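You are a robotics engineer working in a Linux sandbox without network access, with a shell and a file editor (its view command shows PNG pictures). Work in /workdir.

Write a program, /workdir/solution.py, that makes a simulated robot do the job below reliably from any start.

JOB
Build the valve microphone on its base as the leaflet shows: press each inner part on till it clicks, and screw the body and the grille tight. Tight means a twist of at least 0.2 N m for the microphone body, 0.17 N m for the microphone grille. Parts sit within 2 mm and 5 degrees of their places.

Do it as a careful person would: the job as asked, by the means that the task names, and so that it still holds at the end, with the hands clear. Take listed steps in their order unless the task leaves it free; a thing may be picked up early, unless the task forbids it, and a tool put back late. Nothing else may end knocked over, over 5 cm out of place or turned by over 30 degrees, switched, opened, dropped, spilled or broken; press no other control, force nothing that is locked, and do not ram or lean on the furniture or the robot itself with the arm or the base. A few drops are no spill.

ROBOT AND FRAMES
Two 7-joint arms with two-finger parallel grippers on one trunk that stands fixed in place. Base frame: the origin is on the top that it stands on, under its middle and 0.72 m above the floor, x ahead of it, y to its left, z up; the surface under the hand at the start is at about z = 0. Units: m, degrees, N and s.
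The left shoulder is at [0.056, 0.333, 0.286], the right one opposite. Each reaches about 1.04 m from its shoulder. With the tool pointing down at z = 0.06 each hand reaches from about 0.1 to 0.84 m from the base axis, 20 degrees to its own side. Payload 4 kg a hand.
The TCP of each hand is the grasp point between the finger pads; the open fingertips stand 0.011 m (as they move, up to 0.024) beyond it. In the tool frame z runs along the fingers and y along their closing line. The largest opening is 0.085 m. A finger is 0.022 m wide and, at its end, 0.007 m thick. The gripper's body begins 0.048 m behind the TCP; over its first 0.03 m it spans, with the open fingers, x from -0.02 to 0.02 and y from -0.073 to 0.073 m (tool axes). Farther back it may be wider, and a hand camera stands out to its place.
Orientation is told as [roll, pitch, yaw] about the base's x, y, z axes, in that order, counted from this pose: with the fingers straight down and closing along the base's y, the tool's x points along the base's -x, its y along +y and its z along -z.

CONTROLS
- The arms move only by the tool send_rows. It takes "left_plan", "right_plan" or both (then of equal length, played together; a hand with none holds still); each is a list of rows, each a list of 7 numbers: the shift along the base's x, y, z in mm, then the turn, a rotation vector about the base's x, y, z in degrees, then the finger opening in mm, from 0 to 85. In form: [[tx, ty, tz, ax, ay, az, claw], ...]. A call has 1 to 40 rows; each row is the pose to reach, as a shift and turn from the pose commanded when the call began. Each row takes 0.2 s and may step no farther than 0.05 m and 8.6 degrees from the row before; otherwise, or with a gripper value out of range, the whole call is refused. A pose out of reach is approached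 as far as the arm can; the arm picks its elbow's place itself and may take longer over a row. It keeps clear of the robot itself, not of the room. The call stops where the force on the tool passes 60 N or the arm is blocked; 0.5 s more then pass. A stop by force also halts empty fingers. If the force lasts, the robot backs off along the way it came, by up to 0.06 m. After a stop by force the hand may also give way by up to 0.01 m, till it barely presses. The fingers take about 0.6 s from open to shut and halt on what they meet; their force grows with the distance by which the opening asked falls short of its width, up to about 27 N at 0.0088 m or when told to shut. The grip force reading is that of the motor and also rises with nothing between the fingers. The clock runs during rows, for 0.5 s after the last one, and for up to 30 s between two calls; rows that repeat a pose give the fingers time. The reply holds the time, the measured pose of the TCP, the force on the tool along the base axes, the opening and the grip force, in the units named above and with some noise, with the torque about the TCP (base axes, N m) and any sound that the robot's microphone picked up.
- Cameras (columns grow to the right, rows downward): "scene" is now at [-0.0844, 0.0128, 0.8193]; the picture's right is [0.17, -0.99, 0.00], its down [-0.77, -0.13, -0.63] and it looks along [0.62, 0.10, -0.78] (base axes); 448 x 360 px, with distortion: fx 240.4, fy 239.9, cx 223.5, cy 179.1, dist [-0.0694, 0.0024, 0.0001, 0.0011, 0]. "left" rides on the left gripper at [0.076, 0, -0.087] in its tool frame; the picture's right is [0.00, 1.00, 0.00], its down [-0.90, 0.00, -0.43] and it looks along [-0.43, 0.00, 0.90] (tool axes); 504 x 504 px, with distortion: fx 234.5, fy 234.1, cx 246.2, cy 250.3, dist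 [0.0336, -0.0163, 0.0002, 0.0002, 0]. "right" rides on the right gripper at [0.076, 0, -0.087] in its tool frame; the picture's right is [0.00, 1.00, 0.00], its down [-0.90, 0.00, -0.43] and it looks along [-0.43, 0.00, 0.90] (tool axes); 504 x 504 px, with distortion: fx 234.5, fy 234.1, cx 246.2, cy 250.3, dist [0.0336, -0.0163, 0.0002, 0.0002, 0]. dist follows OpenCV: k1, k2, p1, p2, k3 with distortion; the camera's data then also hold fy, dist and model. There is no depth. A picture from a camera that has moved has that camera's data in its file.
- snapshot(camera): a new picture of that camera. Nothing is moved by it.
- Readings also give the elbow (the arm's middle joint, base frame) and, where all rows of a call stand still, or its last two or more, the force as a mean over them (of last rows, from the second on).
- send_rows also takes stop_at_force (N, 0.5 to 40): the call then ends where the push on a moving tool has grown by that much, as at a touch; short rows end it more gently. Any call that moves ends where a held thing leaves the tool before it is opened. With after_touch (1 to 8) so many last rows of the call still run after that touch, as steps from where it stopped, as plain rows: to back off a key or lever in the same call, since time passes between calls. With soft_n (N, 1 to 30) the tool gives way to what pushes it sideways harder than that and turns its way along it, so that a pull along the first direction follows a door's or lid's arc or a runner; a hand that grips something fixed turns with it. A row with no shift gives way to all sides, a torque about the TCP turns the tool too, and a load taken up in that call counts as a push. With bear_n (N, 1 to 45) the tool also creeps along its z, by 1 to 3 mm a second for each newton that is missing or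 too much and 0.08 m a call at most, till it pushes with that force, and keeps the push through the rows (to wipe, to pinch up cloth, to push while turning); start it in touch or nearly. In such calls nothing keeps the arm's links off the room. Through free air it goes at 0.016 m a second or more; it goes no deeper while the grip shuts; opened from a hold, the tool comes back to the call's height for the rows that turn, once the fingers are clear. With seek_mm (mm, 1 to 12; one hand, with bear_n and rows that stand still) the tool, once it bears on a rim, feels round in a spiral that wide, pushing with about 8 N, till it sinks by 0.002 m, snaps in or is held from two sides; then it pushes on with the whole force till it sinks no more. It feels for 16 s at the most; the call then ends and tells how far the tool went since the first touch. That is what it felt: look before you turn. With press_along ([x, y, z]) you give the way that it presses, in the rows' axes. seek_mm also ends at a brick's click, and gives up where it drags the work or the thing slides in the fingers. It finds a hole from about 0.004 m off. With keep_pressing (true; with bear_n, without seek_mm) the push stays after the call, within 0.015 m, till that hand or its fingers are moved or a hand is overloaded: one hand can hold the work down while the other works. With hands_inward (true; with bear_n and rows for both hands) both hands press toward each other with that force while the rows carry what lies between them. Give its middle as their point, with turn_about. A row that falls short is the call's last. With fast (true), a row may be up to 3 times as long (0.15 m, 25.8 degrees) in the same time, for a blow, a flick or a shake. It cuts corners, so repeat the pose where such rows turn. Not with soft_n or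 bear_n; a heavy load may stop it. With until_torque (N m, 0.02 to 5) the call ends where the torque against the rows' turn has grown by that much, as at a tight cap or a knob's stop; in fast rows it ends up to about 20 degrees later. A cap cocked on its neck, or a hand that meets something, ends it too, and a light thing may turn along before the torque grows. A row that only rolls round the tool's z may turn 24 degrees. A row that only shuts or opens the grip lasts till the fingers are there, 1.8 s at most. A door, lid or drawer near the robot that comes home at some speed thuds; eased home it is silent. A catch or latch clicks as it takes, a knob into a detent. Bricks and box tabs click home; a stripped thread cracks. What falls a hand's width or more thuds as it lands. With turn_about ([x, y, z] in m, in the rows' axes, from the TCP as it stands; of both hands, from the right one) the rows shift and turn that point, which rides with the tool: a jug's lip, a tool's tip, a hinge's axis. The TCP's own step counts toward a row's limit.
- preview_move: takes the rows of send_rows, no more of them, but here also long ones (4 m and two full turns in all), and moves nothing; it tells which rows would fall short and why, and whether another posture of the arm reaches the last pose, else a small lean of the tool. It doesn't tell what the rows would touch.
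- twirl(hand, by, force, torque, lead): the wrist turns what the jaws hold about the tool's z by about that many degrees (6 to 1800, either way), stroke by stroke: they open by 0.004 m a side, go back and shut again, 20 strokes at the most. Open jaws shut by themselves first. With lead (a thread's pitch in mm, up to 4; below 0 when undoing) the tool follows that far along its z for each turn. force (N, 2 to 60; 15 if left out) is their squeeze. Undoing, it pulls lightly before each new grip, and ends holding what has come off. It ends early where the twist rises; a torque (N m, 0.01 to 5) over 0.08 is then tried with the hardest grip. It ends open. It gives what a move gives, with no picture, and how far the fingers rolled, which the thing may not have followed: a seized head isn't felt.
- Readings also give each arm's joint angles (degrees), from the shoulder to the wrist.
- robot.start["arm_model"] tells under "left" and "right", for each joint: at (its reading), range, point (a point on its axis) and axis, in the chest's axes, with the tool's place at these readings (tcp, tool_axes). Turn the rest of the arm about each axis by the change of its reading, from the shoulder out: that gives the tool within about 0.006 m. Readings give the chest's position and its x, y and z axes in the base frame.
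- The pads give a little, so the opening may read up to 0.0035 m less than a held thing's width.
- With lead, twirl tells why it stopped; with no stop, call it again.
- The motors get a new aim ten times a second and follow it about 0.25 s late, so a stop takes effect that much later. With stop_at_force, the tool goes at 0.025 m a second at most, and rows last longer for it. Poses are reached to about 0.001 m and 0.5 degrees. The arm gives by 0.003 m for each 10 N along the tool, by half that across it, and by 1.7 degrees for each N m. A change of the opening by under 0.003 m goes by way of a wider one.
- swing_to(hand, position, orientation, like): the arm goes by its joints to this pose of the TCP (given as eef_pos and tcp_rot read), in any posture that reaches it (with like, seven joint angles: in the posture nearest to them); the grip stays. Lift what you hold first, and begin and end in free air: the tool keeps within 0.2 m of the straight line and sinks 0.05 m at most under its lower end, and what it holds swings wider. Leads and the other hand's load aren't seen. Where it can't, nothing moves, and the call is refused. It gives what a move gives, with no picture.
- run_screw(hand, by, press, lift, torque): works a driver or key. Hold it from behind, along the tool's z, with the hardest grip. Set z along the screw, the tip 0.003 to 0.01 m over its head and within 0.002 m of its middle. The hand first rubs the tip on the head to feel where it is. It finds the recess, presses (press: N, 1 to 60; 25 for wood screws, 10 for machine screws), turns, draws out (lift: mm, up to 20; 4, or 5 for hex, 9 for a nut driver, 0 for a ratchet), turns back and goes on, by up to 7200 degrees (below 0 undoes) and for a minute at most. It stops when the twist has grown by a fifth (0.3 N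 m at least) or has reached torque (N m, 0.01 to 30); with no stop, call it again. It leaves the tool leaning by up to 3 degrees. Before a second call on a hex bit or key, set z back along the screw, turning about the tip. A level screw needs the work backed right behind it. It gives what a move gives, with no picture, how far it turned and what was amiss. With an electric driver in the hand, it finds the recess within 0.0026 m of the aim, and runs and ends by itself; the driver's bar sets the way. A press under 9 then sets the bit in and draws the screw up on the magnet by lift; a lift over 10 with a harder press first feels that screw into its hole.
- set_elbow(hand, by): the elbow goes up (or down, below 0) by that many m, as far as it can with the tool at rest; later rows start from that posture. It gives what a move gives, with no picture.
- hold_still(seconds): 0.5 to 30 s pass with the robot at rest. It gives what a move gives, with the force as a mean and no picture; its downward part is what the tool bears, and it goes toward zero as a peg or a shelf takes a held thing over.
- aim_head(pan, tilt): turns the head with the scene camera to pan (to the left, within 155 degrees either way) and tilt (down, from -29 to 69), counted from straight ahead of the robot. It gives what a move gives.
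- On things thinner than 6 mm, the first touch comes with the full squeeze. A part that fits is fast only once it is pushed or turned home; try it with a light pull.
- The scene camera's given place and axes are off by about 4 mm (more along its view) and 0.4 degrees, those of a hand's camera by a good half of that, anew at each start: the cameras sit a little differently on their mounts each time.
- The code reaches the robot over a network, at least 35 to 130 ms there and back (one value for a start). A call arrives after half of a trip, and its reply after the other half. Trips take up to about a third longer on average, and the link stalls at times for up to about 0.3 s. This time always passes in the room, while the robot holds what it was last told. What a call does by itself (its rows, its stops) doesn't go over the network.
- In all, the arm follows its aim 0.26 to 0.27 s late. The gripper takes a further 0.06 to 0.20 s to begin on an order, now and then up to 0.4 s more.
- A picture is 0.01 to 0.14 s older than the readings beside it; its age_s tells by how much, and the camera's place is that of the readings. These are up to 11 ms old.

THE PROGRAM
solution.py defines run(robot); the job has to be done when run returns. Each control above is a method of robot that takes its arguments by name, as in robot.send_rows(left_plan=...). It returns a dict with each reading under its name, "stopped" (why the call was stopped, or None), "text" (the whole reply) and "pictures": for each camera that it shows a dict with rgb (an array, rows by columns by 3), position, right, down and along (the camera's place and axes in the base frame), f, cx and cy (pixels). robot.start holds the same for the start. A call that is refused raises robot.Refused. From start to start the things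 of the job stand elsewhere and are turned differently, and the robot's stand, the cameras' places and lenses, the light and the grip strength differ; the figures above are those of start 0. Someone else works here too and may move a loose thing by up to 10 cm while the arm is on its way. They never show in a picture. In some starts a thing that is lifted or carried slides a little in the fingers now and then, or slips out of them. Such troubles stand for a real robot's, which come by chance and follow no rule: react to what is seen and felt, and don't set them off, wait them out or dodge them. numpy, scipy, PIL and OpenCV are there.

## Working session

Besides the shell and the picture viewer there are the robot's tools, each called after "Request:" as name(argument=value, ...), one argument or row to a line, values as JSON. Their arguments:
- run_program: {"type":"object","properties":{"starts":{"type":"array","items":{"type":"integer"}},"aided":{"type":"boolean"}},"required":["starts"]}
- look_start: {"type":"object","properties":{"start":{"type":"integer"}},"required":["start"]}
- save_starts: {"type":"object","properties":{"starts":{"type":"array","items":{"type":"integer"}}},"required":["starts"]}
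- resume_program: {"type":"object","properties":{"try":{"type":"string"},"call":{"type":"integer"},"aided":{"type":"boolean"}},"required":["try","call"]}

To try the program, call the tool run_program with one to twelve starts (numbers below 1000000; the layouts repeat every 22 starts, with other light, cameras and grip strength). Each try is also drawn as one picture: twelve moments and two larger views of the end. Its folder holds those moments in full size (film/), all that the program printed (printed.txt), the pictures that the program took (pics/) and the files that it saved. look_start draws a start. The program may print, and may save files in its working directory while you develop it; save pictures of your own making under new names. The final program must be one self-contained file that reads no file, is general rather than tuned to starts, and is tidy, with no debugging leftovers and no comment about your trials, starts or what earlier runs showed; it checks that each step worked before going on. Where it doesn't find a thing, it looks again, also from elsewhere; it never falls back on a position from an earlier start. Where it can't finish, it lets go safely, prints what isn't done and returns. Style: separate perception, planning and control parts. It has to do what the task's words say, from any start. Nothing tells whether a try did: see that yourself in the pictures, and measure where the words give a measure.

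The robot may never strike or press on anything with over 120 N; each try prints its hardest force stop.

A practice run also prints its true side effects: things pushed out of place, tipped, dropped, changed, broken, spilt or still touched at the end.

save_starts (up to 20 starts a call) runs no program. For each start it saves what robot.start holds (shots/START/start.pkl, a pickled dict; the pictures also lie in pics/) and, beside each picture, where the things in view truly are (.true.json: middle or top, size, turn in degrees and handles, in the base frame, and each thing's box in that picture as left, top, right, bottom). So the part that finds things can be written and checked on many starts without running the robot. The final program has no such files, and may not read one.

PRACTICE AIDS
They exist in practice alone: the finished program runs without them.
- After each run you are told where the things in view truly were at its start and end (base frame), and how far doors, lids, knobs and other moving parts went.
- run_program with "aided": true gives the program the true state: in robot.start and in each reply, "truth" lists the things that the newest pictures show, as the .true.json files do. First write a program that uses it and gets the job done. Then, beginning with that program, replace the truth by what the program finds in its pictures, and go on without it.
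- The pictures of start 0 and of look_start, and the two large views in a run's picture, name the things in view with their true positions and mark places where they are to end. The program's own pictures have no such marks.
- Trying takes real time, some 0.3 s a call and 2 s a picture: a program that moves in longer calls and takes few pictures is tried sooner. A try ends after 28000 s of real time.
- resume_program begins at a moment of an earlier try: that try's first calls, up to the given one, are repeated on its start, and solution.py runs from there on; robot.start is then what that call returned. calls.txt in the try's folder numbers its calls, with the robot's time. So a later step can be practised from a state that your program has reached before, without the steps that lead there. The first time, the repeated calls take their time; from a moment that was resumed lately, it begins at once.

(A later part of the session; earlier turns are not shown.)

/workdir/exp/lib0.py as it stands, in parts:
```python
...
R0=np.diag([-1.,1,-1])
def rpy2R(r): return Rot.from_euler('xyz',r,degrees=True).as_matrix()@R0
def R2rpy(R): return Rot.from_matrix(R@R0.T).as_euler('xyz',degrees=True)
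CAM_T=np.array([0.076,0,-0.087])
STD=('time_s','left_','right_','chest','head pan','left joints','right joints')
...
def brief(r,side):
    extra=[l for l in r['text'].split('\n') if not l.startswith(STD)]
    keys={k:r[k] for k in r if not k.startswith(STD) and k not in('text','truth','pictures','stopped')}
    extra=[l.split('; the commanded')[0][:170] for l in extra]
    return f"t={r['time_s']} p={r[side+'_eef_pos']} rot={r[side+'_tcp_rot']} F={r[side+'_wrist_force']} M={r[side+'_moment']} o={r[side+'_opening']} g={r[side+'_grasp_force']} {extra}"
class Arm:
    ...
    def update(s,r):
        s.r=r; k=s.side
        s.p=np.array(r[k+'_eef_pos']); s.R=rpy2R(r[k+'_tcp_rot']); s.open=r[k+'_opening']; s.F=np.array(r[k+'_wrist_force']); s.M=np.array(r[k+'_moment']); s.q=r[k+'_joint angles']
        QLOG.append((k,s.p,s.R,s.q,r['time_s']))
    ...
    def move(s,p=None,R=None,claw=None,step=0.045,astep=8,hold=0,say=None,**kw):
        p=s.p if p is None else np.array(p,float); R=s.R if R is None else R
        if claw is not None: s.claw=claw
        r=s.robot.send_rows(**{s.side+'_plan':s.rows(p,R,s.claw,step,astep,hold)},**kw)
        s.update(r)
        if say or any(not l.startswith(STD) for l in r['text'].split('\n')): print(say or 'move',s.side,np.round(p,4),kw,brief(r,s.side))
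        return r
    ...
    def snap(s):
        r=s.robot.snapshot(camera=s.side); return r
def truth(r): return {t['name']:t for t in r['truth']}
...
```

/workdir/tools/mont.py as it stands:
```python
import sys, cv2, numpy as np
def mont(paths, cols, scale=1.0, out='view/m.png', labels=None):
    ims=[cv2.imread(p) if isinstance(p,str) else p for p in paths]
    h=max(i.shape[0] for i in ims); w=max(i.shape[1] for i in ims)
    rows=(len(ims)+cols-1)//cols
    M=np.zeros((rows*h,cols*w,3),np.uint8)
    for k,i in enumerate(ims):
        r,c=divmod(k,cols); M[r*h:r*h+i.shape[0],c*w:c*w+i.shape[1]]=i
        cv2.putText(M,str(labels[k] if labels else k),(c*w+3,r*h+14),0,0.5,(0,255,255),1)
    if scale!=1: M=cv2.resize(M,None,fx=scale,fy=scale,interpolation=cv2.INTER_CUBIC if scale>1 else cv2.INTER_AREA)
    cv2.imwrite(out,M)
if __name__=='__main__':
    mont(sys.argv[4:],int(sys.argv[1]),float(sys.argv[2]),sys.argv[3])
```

View /workdir/view/a.png

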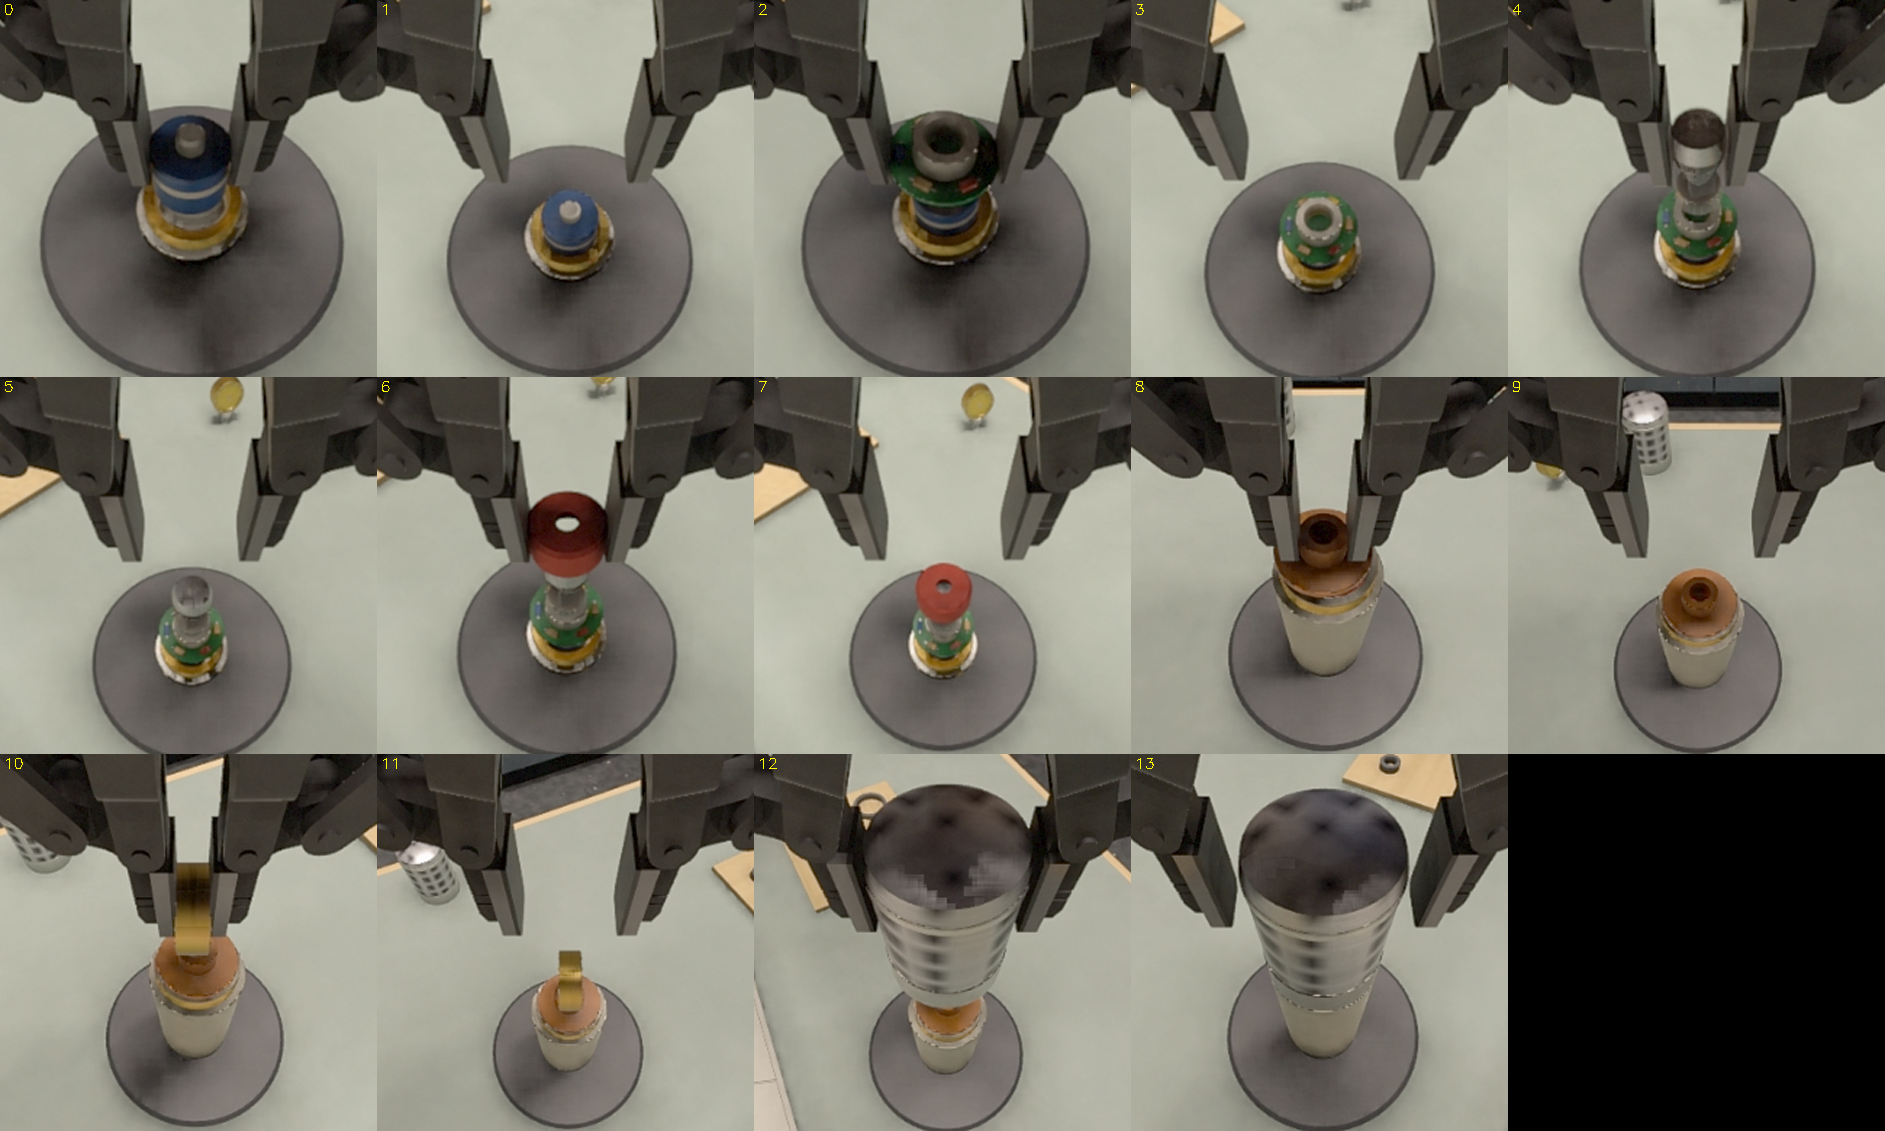

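```bash
cd /workdir; cat > exp/kin2.py <<'EOF'
L1,L2,L3=0.4208,0.3143,0.3095
def SH(side): return np.array([0.06,0.33 if side=='left' else -0.33,0.2858])
def Rz(a): return Rot.from_euler('z',a,degrees=True).as_matrix()
def Ry(a): return Rot.from_euler('y',a,degrees=True).as_matrix()
def fk(side,q):
    s=1 if side=='left' else -1
    A=Rz(-s*q[0])@Ry(q[1])@Rz(s*q[2]); E=SH(side)+L1*A[:,2]; B=A@Ry(q[3]); W=E+L2*B[:,2]
    C=B@Rz(s*q[4])@Ry(q[5])@Rz(s*q[6])@np.diag([-1.,-1,1]); return W+L3*C[:,2],C
def zyz(M):
    b=np.degrees(np.arccos(np.clip(M[2,2],-1,1))); a=np.degrees(np.arctan2(M[1,2],M[0,2])); c=np.degrees(np.arctan2(M[2,1],-M[2,0]))
    return a,b,c
def wrap(a): return (a+180)%360-180
def ik(side,p,R,psi=0):
    s=1 if side=='left' else -1
    W=p-L3*R[:,2]-SH(side); d=np.linalg.norm(W); u=W/d
    q4=np.arccos((d*d-L1*L1-L2*L2)/(2*L1*L2)); al=np.arccos((L1*L1+d*d-L2*L2)/(2*L1*d))
    v=np.array([0,0,1.])-u*u[2]; v/=np.linalg.norm(v); v=Rot.from_rotvec(u*np.radians(psi)).apply(v)
    z=u*np.cos(al)+v*np.sin(al); x=u*np.sin(al)-v*np.cos(al); A=np.c_[x,np.cross(z,x),z]
    a,b,c=zyz(A)
    if abs(c)>90: a,b,c=wrap(a+180),-b,wrap(c+180)
    e,f,g=zyz((A@Ry(np.degrees(q4))).T@R@np.diag([-1.,-1,1]))
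    if abs(e)>90: e,f,g=wrap(e+180),-f,wrap(g+180)
    return np.array([-s*a,b,s*c,np.degrees(q4),s*e,f,s*g])
EOF
cat > exp/e7.py <<'EOF'
def run(robot):
    L=Arm(robot,'left'); A=Arm(robot,'right')
    def sw(H,q):
        p,R=fk(H.side,q); t=H.r['time_s']
        try:
            r=robot.swing_to(hand=H.side,position=[float(x) for x in p],orientation=[float(x) for x in R2rpy(R)],like=[float(x) for x in q]); H.update(r); L.r=A.r=r
            print('swing',np.round(q),'->',np.round(H.q),'dt %.1f'%(r['time_s']-t),'err',np.round((H.p-p)*1000,1),[l for l in r['text'].split('\n') if not l.startswith(STD)])
        except robot.Refused as e: print('refused',np.round(q),e)
    sw(L,ik('left',np.array([0.45,0.33,0.36]),rpy2R([0,0,90])))
    sw(L,ik('left',np.array([0.45,0.33,0.36]),rpy2R([0,20,180])))
    sw(A,ik('right',np.array([0.45,-0.33,0.36]),rpy2R([0,20,180])))
    L.snap()
    sw(L,ik('left',np.array([0.45,0.1,0.36]),rpy2R([0,-10,180])))
    L.snap()
    r=L.move(L.p+[0,0,-0.05],hold=3); print(L.q)
    r=L.move(L.p+[0,0,0.05],hold=10); print(L.q)
    r=robot.preview_move(left_plan=[[0,0,-100,0,0,0,85],[-300,200,-100,0,0,0,85]]); print(r['text'],list(r))
    r=robot.preview_move(left_plan=[[0,0,-100,0,0,0,85]]); print(r['text'],list(r))
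    sw(L,ik('left',np.array([0.40,0.05,0.36]),rpy2R([0,-45,135])))
    L.snap()
    sw(L,ik('left',np.array([0.40,-0.05,0.36]),rpy2R([0,-55,-90])))
    L.snap()
    sw(L,np.array([-70,-20,0,100,0,80,0.]))
    sw(A,np.array([-70,-20,0,100,0,80,0.]))
    t=time.time(); r=robot.aim_head(pan=0,tilt=55); print(brief(r,'left'),list(r['pictures']))
    robot.snapshot(camera='scene')
    sw(L,np.array([-70,-10,0,50,0,80,0.]))
    robot.snapshot(camera='scene')
EOF
cat exp/lib0.py exp/kin2.py exp/e7.py > solution.py
```

```text
(no output)
```

Request:
run_program(
  starts=[3,8,19],
)

```text
start 3: the program ran to its end; ended at 50 s after 20 calls; force stops 0; side effects: none; picture: runs/009_start3/film.png
truly, at the start (base frame, m): microphone base middle [0.189, 0.127, 0.018], turned 25.0 degrees; output transformer middle [0.184, 0.501, 0.015], turned -5.0 degrees; round circuit board middle [0.311, 0.526, 0.01], turned 38.0 degrees; microphone valve middle [0.177, 0.315, 0.036], turned -105.0 degrees; valve damper middle [0.13, 0.272, 0.008], turned 161.0 degrees; microphone body middle [0.297, -0.253, 0.066], turned 39.0 degrees; capsule mount middle [0.076, -0.237, 0.011], turned 46.0 degrees; microphone capsule middle [0.143, -0.347, 0.024], turned 100.0 degrees; microphone grille middle [0.224, -0.037, 0.037], turned 171.0 degrees; microphone leaflet middle [0.547, 0.13, 0.133], turned -95.0 degrees; microphone insides board middle [0.22, 0.39, 0.009], turned -90.0 degrees
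truly, at the end (base frame, m): microphone base middle [0.189, 0.127, 0.018], turned 25.0 degrees; round circuit board middle [0.311, 0.526, 0.01], turned 38.0 degrees; microphone valve middle [0.177, 0.315, 0.036], turned -105.0 degrees; valve damper middle [0.13, 0.272, 0.008], turned 161.0 degrees; microphone body middle [0.297, -0.253, 0.066], turned 39.0 degrees; capsule mount middle [0.076, -0.237, 0.011], turned 46.0 degrees; microphone capsule middle [0.143, -0.347, 0.024], turned 100.0 degrees; microphone grille middle [0.224, -0.037, 0.037], turned 171.0 degrees
swing [-0. 11.  0. 85.  0. 85. 90.] -> [ 3. 10.  4. 85. -1. 84. 91.] dt 12.8 err [-0.2  0.  -0.7] []
swing [ -0.  -3.   0. 104.  -0.  60.   0.] -> [  2.  -4.   2. 104.   0.  60.   0.] dt 5.3 err [-0.2  0.  -0.5] []
swing [  0.  -3.  -0. 104.   0.  60.  -0.] -> [  0.  -3.   0. 104.   0.  60.   0.] dt 7.5 err [-0.1  0.6 -0. ] []
swing [ 27.  26.   0.  64.  -5.  99. -28.] -> [ 27.  26.  -0.  64.  -4.  99. -28.] dt 2.8 err [0.2 0.1 0.2] []
[26.9, 26.7, -0.4, 71.6, -4.2, 90.6, -27.1]
[27.0, 26.2, -0.4, 63.6, -4.3, 99.0, -27.8]
every row is in reach ['stopped', 'text', 'every row is in reach', 'pictures']
every row is in reach ['stopped', 'text', 'every row is in reach', 'pictures']
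refused [ 41.  56.   0.  23.   5. 146.   6.] it found no way there; nothing moved
swing [ 20.  13.  -0. 108. -65.  58. -73.] -> [ 21.  12.   0. 108. -66.  57. -73.] dt 4.1 err [-0.2 -0.1 -0.1] []
swing [-70. -20.   0. 100.   0.  80.   0.] -> [-68. -20.   2. 100.   1.  80.  -1.] dt 4.7 err [-0.  -0.2  0.4] []
swing [-70. -20.   0. 100.   0.  80.   0.] -> [-67. -20.   2. 100.   1.  80.  -1.] dt 3.8 err [-0.7 -0.1  0. ] []
t=46.9 p=[0.1532, 0.585, 0.4452] rot=[0.0, 20.0, -110.1] F=[0.3, -0.4, 0.2] M=[0.05, -0.01, 0.01] o=0.0852 g=0.1 [] []
swing [-70. -10.   0.  50.   0.  80.   0.] -> [-69. -10.   1.  50.   0.  80.   0.] dt 4.3 err [-0.1 -0.2 -0. ] []

start 8: the program ran to its end; ended at 50 s after 20 calls; force stops 0; side effects: none; picture: runs/009_start8/film.png
truly, at the start (base frame, m): microphone base middle [0.425, 0.048, 0.018], turned -16.0 degrees; output transformer middle [0.801, 0.119, 0.026], turned 58.0 degrees; round circuit board middle [0.708, 0.023, 0.01], turned 61.0 degrees; microphone valve middle [0.513, 0.243, 0.027], turned 14.0 degrees; valve damper middle [0.864, 0.141, 0.017], turned -33.0 degrees; microphone body middle [0.476, 0.314, 0.057], turned 148.0 degrees; capsule mount middle [0.24, 0.28, 0.011], turned 102.0 degrees; microphone capsule middle [0.268, -0.002, 0.024], turned -139.0 degrees; microphone grille middle [0.431, 0.216, 0.037], turned -33.0 degrees; microphone leaflet middle [0.603, -0.197, 0.133], turned 178.0 degrees; microphone shell board middle [0.201, 0.124, 0.01], turned 175.0 degrees
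truly, at the end (base frame, m): microphone base middle [0.425, 0.048, 0.018], turned -16.0 degrees; output transformer middle [0.801, 0.119, 0.026], turned 58.0 degrees; round circuit board middle [0.708, 0.023, 0.01], turned 61.0 degrees; microphone valve middle [0.513, 0.243, 0.027], turned 14.0 degrees; valve damper middle [0.864, 0.141, 0.017], turned -33.0 degrees; microphone body middle [0.476, 0.314, 0.057], turned 148.0 degrees; capsule mount middle [0.24, 0.28, 0.011], turned 102.0 degrees; microphone capsule middle [0.268, -0.002, 0.024], turned -139.0 degrees; microphone grille middle [0.431, 0.216, 0.037], turned -33.0 degrees
swing [-0. 11.  0. 85.  0. 85. 90.] -> [-1. 11. -1. 85.  0. 85. 90.] dt 13.1 err [-0.4 -0.3 -0.4] []
swing [ -0.  -3.   0. 104.  -0.  60.   0.] -> [  2.  -4.   2. 104.   0.  60.   0.] dt 5.3 err [-0.2  0.1 -0.4] []
swing [  0.  -3.  -0. 104.   0.  60.  -0.] -> [  8.  -4.   8. 104.   1.  60.  -1.] dt 7.5 err [-0.3  0.1 -0.1] []
swing [ 27.  26.   0.  64.  -5.  99. -28.] -> [ 27.  26.  -1.  64.  -4.  99. -28.] dt 2.8 err [ 0.2 -0.4 -0.6] []
[26.4, 26.7, -1.2, 72.0, -4.2, 90.1, -27.4]
[26.6, 26.2, -1.2, 63.6, -4.3, 99.0, -28.1]
every row is in reach ['stopped', 'text', 'every row is in reach', 'pictures']
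every row is in reach ['stopped', 'text', 'every row is in reach', 'pictures']
refused [ 41.  56.   0.  23.   5. 146.   6.] it found no way there; nothing moved
swing [ 20.  13.  -0. 108. -65.  58. -73.] -> [ 20.  13.  -0. 108. -65.  58. -73.] dt 4.1 err [ 0.2  0.4 -0.3] []
swing [-70. -20.   0. 100.   0.  80.   0.] -> [-68. -20.   2. 100.   1.  80.  -1.] dt 4.6 err [ 0.1 -0.1 -0.1] []
swing [-70. -20.   0. 100.   0.  80.   0.] -> [-67. -20.   2. 100.   1.  80.  -1.] dt 4.1 err [-0.2 -0.1 -0.3] []
t=47.3 p=[0.1529, 0.5851, 0.4449] rot=[0.0, 20.0, -110.1] F=[-0.1, -0.2, 0.0] M=[-0.04, 0.03, 0.04] o=0.0851 g=0.1 [] []
swing [-70. -10.   0.  50.   0.  80.   0.] -> [-70. -10.   0.  49.  -0.  81.   0.] dt 4.3 err [ 0.3 -0.1  0.2] []

start 19: the program ran to its end; ended at 42 s after 20 calls; force stops 0; side effects: none; picture: runs/009_start19/film.png
truly, at the start (base frame, m): microphone base middle [0.523, 0.129, 0.018], turned -178.0 degrees; output transformer middle [0.505, -0.137, 0.017], turned -79.0 degrees; round circuit board middle [0.359, -0.126, 0.019], turned 79.0 degrees; microphone valve middle [0.351, -0.045, 0.027], turned -144.0 degrees; valve damper middle [0.273, -0.228, 0.014], turned 96.0 degrees; microphone body middle [0.887, 0.238, 0.057], turned 81.0 degrees; capsule mount middle [0.734, 0.432, 0.017], turned -4.0 degrees; microphone capsule middle [0.597, 0.396, 0.024], turned -101.0 degrees; microphone grille middle [0.792, 0.098, 0.037], turned -12.0 degrees; microphone leaflet middle [0.246, 0.227, 0.133], turned 36.0 degrees; microphone insides board middle [0.276, -0.12, 0.009], turned 45.0 degrees; microphone shell board middle [0.712, 0.328, 0.01], turned 49.0 degrees
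truly, at the end (base frame, m): microphone base middle [0.523, 0.129, 0.018], turned -178.0 degrees; output transformer middle [0.505, -0.137, 0.017], turned -79.0 degrees; round circuit board middle [0.359, -0.126, 0.019], turned 79.0 degrees; microphone valve middle [0.351, -0.045, 0.027], turned -144.0 degrees; valve damper middle [0.273, -0.228, 0.014], turned 96.0 degrees; microphone body middle [0.887, 0.238, 0.057], turned 81.0 degrees; capsule mount middle [0.734, 0.432, 0.017], turned -4.0 degrees; microphone capsule middle [0.597, 0.396, 0.024], turned -101.0 degrees; microphone grille middle [0.792, 0.098, 0.037], turned -12.0 degrees
swing [-0. 11.  0. 85.  0. 85. 90.] -> [-1. 10. -1. 85.  0. 84. 90.] dt 3.9 err [ 0.  -0.2  0.3] []
swing [ -0.  -3.   0. 104.  -0.  60.   0.] -> [  1.  -3.   1. 103.   0.  60.  -0.] dt 5.3 err [0.1 0.3 0.3] []
swing [  0.  -3.  -0. 104.   0.  60.  -0.] -> [  6.  -4.   5. 104.   1.  60.  -0.] dt 7.8 err [ 0.1 -0.3 -0.1] []
swing [ 27.  26.   0.  64.  -5.  99. -28.] -> [ 27.  26.  -0.  64.  -4.  99. -28.] dt 2.9 err [-0.2 -0.6  0. ] []
[27.0, 26.6, -0.5, 72.0, -4.2, 90.3, -27.0]
[27.0, 26.1, -0.4, 63.8, -4.3, 99.0, -27.6]
every row is in reach ['stopped', 'text', 'every row is in reach', 'pictures']
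every row is in reach ['stopped', 'text', 'every row is in reach', 'pictures']
refused [ 41.  56.   0.  23.   5. 146.   6.] it found no way there; nothing moved
swing [ 20.  13.  -0. 108. -65.  58. -73.] -> [ 21.  13.   0. 108. -65.  58. -73.] dt 4.2 err [-0.1  0.3  0. ] []
swing [-70. -20.   0. 100.   0.  80.   0.] -> [-68. -20.   2. 100.   1.  80.  -1.] dt 4.7 err [-0.1  0.2  0.1] []
swing [-70. -20.   0. 100.   0.  80.   0.] -> [-67. -20.   2. 100.   1.  80.  -1.] dt 3.8 err [-0.6 -0.1 -0.7] []
t=38.5 p=[0.1528, 0.5851, 0.4451] rot=[0.1, 20.0, -110.0] F=[0.5, -0.5, -0.4] M=[0.01, 0.01, 0.0] o=0.0851 g=0.1 [] []
swing [-70. -10.   0.  50.   0.  80.   0.] -> [-68. -10.   1.  50.   0.  80.  -0.] dt 4.3 err [ 0.1 -0.3 -0.7] []
```

```bash
cd /workdir; ls -l --time-style=full-iso runs/*/printed.txt | tail -3; cat runs/*_start8/printed.txt | cut -c1-600
```

```text
-rw-r--r-- 1 agent agent  1342 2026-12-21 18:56:38.695204314 +0000 runs/009_start19/printed.txt
-rw-r--r-- 1 agent agent  1343 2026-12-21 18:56:40.927204391 +0000 runs/009_start3/printed.txt
-rw-r--r-- 1 agent agent  1348 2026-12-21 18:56:43.019204463 +0000 runs/009_start8/printed.txt
swing [-0. 11.  0. 85.  0. 85. 90.] -> [-1. 11. -1. 85.  0. 85. 90.] dt 13.1 err [-0.4 -0.3 -0.4] []
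swing [ -0.  -3.   0. 104.  -0.  60.   0.] -> [  2.  -4.   2. 104.   0.  60.   0.] dt 5.3 err [-0.2  0.1 -0.4] []
swing [  0.  -3.  -0. 104.   0.  60.  -0.] -> [  8.  -4.   8. 104.   1.  60.  -1.] dt 7.5 err [-0.3  0.1 -0.1] []
swing [ 27.  26.   0.  64.  -5.  99. -28.] -> [ 27.  26.  -1.  64.  -4.  99. -28.] dt 2.8 err [ 0.2 -0.4 -0.6] []
[26.4, 26.7, -1.2, 72.0, -4.2, 90.1, -27.4]
[26.6, 26.2, -1.2, 63.6, -4.3, 99.0, -28.1]
every row is in reach ['stopped', 'text', 'every row is in reach', 'pictures']
every row is in reach ['stopped', 'text', 'every row is in reach', 'pictures']
refused [ 41.  56.   0.  23.   5. 146.   6.] it found no way there; nothing moved
swing [ 20.  13.  -0. 108. -65.  58. -73.] -> [ 20.  13.  -0. 108. -65.  58. -73.] dt 4.1 err [ 0.2  0.4 -0.3] []
swing [-70. -20.   0. 100.   0.  80.   0.] -> [-68. -20.   2. 100.   1.  80.  -1.] dt 4.6 err [ 0.1 -0.1 -0.1] []
swing [-70. -20.   0. 100.   0.  80.   0.] -> [-67. -20.   2. 100.   1.  80.  -1.] dt 4.1 err [-0.2 -0.1 -0.3] []
t=47.3 p=[0.1529, 0.5851, 0.4449] rot=[0.0, 20.0, -110.1] F=[-0.1, -0.2, 0.0] M=[-0.04, 0.03, 0.04] o=0.0851 g=0.1 [] []
swing [-70. -10.   0.  50.   0.  80.   0.] -> [-70. -10.   0.  49.  -0.  81.   0.] dt 4.3 err [ 0.3 -0.1  0.2] []
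```

```bash
cd /workdir; ls runs/009_start8/pics/*.png | tr '\n' ' '; python3 - <<'EOF'
import sys; sys.path.insert(0,'tools')
from mont import mont
import cv2,glob,numpy as np
fs=sorted(glob.glob('runs/009_start8/pics/*.png'))[3:]+sorted(glob.glob('runs/009_start3/pics/*.png'))[3:]
fs=[fs[i] for i in (0,1,2,3,4,5,7,10)]
ims=[(255*(cv2.imread(f)/255.)**0.75).astype(np.uint8) for f in fs]
mont(ims,4,0.95,'view/a.png',labels=[f[-13:] for f in fs])
EOF
```

```text
runs/009_start8/pics/000_left.png runs/009_start8/pics/000_right.png runs/009_start8/pics/000_scene.png runs/009_start8/pics/007_left.png runs/009_start8/pics/009_left.png runs/009_start8/pics/016_left.png runs/009_start8/pics/018_left.png runs/009_start8/pics/024_scene.png runs/009_start8/pics/026_scene.png 
```

View /workdir/view/a.png

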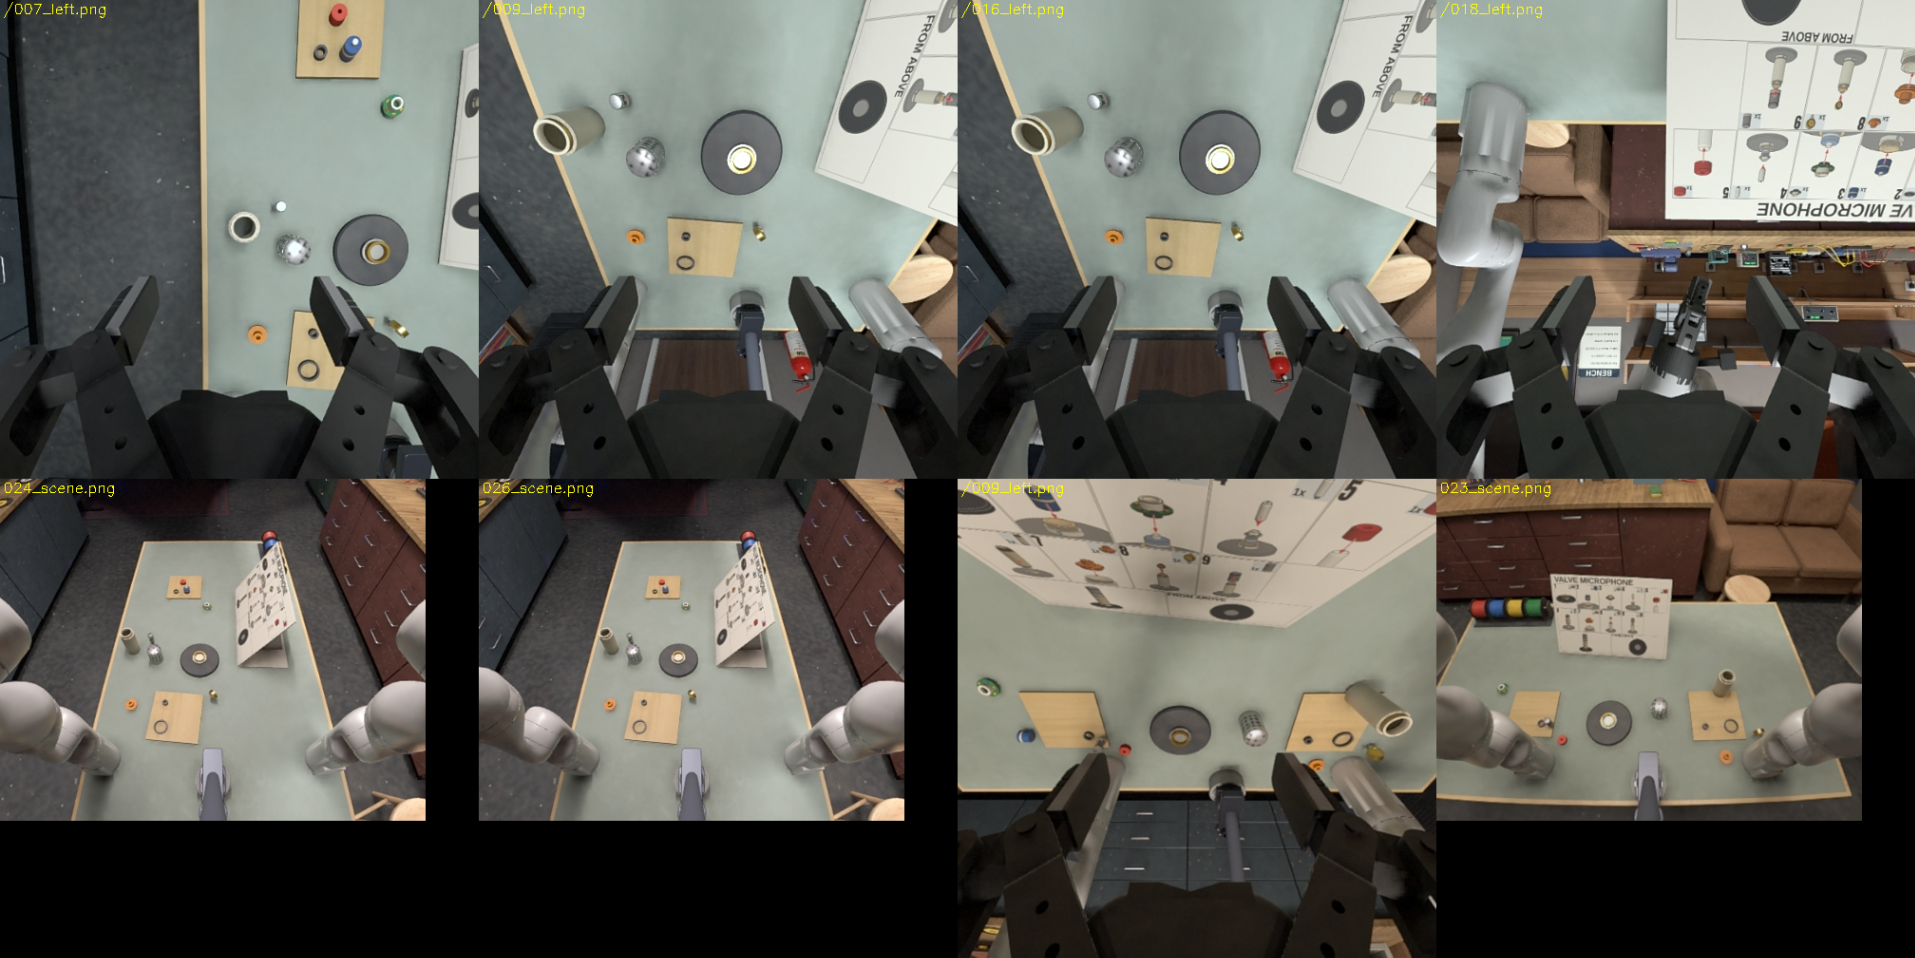

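```bash
cd /workdir; python3 - <<'EOF'
import json,numpy as np
for n in (166,172,181,188,196):
    j=json.load(open(f'runs/008_start11/pics/{n}_left.json')); y=np.array(j['right']); d=np.array(j['down']); a=np.array(j['along'])
    x=-0.9026*d-0.4304*a; z=-0.4304*d+0.9026*a
    print(n,np.round(np.array(j['position'])-0.076*x+0.087*z,4))
EOF
cat > tools/ov.py <<'EOF'
import numpy as np, cv2, json
def load(png):
    j=json.load(open(png[:-4]+'.json')); j['rgb']=cv2.imread(png)[:,:,::-1].copy()
    for k in ('position','right','down','along','dist'): j[k]=np.array(j[k],float)
    return j
def proj(p,P):
    Q=(np.asarray(P,float)-p['position'])@np.c_[p['right'],p['down'],p['along']]
    x=Q[...,0]/Q[...,2]; y=Q[...,1]/Q[...,2]; r=x*x+y*y; k=p['dist']; g=1+k[0]*r+k[1]*r*r
    return np.stack([p['cx']+p['f']*(x*g+2*k[2]*x*y+k[3]*(r+2*x*x)),p['cy']+p['fy']*(y*g+k[2]*(r+2*y*y)+2*k[3]*x*y)],-1)
def rectify(p,foot,size_mm,zmax,zoom=8,gamma=0.6):
    """picture resampled on the vertical plane through the axis, facing the camera"""
    v=p['position']-foot; v[2]=0; v/=np.linalg.norm(v); s=np.cross([0,0,1.],v)
    X,Z=np.meshgrid(np.arange(-size_mm,size_mm,1/zoom),np.arange(zmax,-12,-1/zoom))
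    uv=proj(p,foot+X[...,None]*s/1000+Z[...,None]*np.array([0,0,1.])/1000).astype(np.float32)
    im=cv2.remap(p['rgb'][:,:,::-1].copy(),uv[...,0],uv[...,1],cv2.INTER_CUBIC)
    im=(255*(im/255.)**gamma).astype(np.uint8)
    for z in range(0,int(zmax),5):
        y=int((zmax-z)*zoom); cv2.line(im,(0,y),(25,y),(0,255,255),1); cv2.putText(im,str(z),(26,y+4),0,0.4,(0,255,255),1)
        for x in range(-int(size_mm)//5*5,int(size_mm),5): cv2.circle(im,(int((x+size_mm)*zoom),y),1,(255,255,0),-1)
    return im
EOF
cat > exp/e8.py <<'EOF'
def run(robot):
    T=truth(robot.start)
    L=Arm(robot,'left'); A=Arm(robot,'right'); log=[]
    def sw(H,p,R):
        q=ik(H.side,np.array(p,float),R)
        r=robot.swing_to(hand=H.side,position=[float(x) for x in p],orientation=[float(x) for x in R2rpy(R)],like=[float(x) for x in q]); H.update(r)
    L.move(L.p+[0,0,0.1]); A.move(A.p+[0,0,0.1])
    sw(A,[0.2,-0.6,0.42],rpy2R([0,0,110]))
    sw(L,[0.5,0.33,0.36],rpy2R([0,0,180]))
    T.update(truth(L.snap()))
    for n in ['microphone base','output transformer','round circuit board','microphone valve','valve damper','microphone body','capsule mount','microphone capsule','microphone grille']:
        if n not in T: print('no',n); continue
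        t=T[n]; c=np.array(t['centre']); h=t['size'][2]
        H=L if c[1]>-0.05 else A
        if H is A and L.p[1]<0.5: sw(L,[0.2,0.6,0.42],rpy2R([0,0,-110]))
        if H is L and A.p[1]>-0.5: sw(A,[0.2,-0.6,0.42],rpy2R([0,0,110]))
        az=np.degrees(np.arctan2(*(c-SH(H.side))[1::-1]))
        # camera on the near side of the part, below the hand, looking outward
        R=rpy2R([0,0,0]); R=Rz(az+NEAR)@Ry(-52)@R0
        along=R@np.array([-0.43,0,0.9026]); d=0.12+h*0.5
        cam=c-d*along; cam[2]=max(cam[2],0.045); p=cam-R@CAM_T
        try:
            sw(H,p+[0,0,0.15],R); H.move(p,R,hold=2); s=H.snap(); log.append((n,s['pictures'][H.side],t)); H.move(p+[0,0,0.2],R)
        except Exception as e: print(n,e)
    pickle.dump(log,open('log.pkl','wb'))
NEAR=35
EOF
python3 - <<'EOF'
import sys; sys.path.insert(0,'/workdir/tools')
from ov import *; from mont import mont
import pickle
log=pickle.load(open('/workdir/runs/004_start11/log.pkl','rb'))
ims=[]
for i,s,zm,z in [(2,35,50,6),(5,25,60,7),(8,35,95,5),(11,35,125,4),(14,25,40,8),(16,25,40,8),(18,25,30,8),(21,20,62,7),(24,25,45,8)]:
    n,p,_,_,t=log[i]; foot=np.array([*t['centre'][:2],t['foot_top_z'][0]])
    ims.append(rectify(p,foot,s,zm,z)); print(n,np.degrees(np.arctan2((p['position']-foot)[2],np.linalg.norm((p['position']-foot)[:2]))))
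mont(ims,5,0.9,'/workdir/view/a.png')
EOF
```

```text
166 [ 0.4276 -0.0549  0.1825]
172 [ 0.4288 -0.0568  0.2279]
181 [ 0.4278 -0.0535  0.2094]
188 [ 0.4281 -0.0561  0.2673]
196 [ 0.4283 -0.055   0.2604]
microphone base 53.28887009341712
microphone capsule 39.14694548687275
microphone grille 40.9435463352836
microphone body 42.671738871487776
capsule mount 52.862013747380985
round circuit board 41.807698714266806
valve damper 41.02539457395946
microphone valve 46.670394509966144
output transformer 44.14670355253888
```

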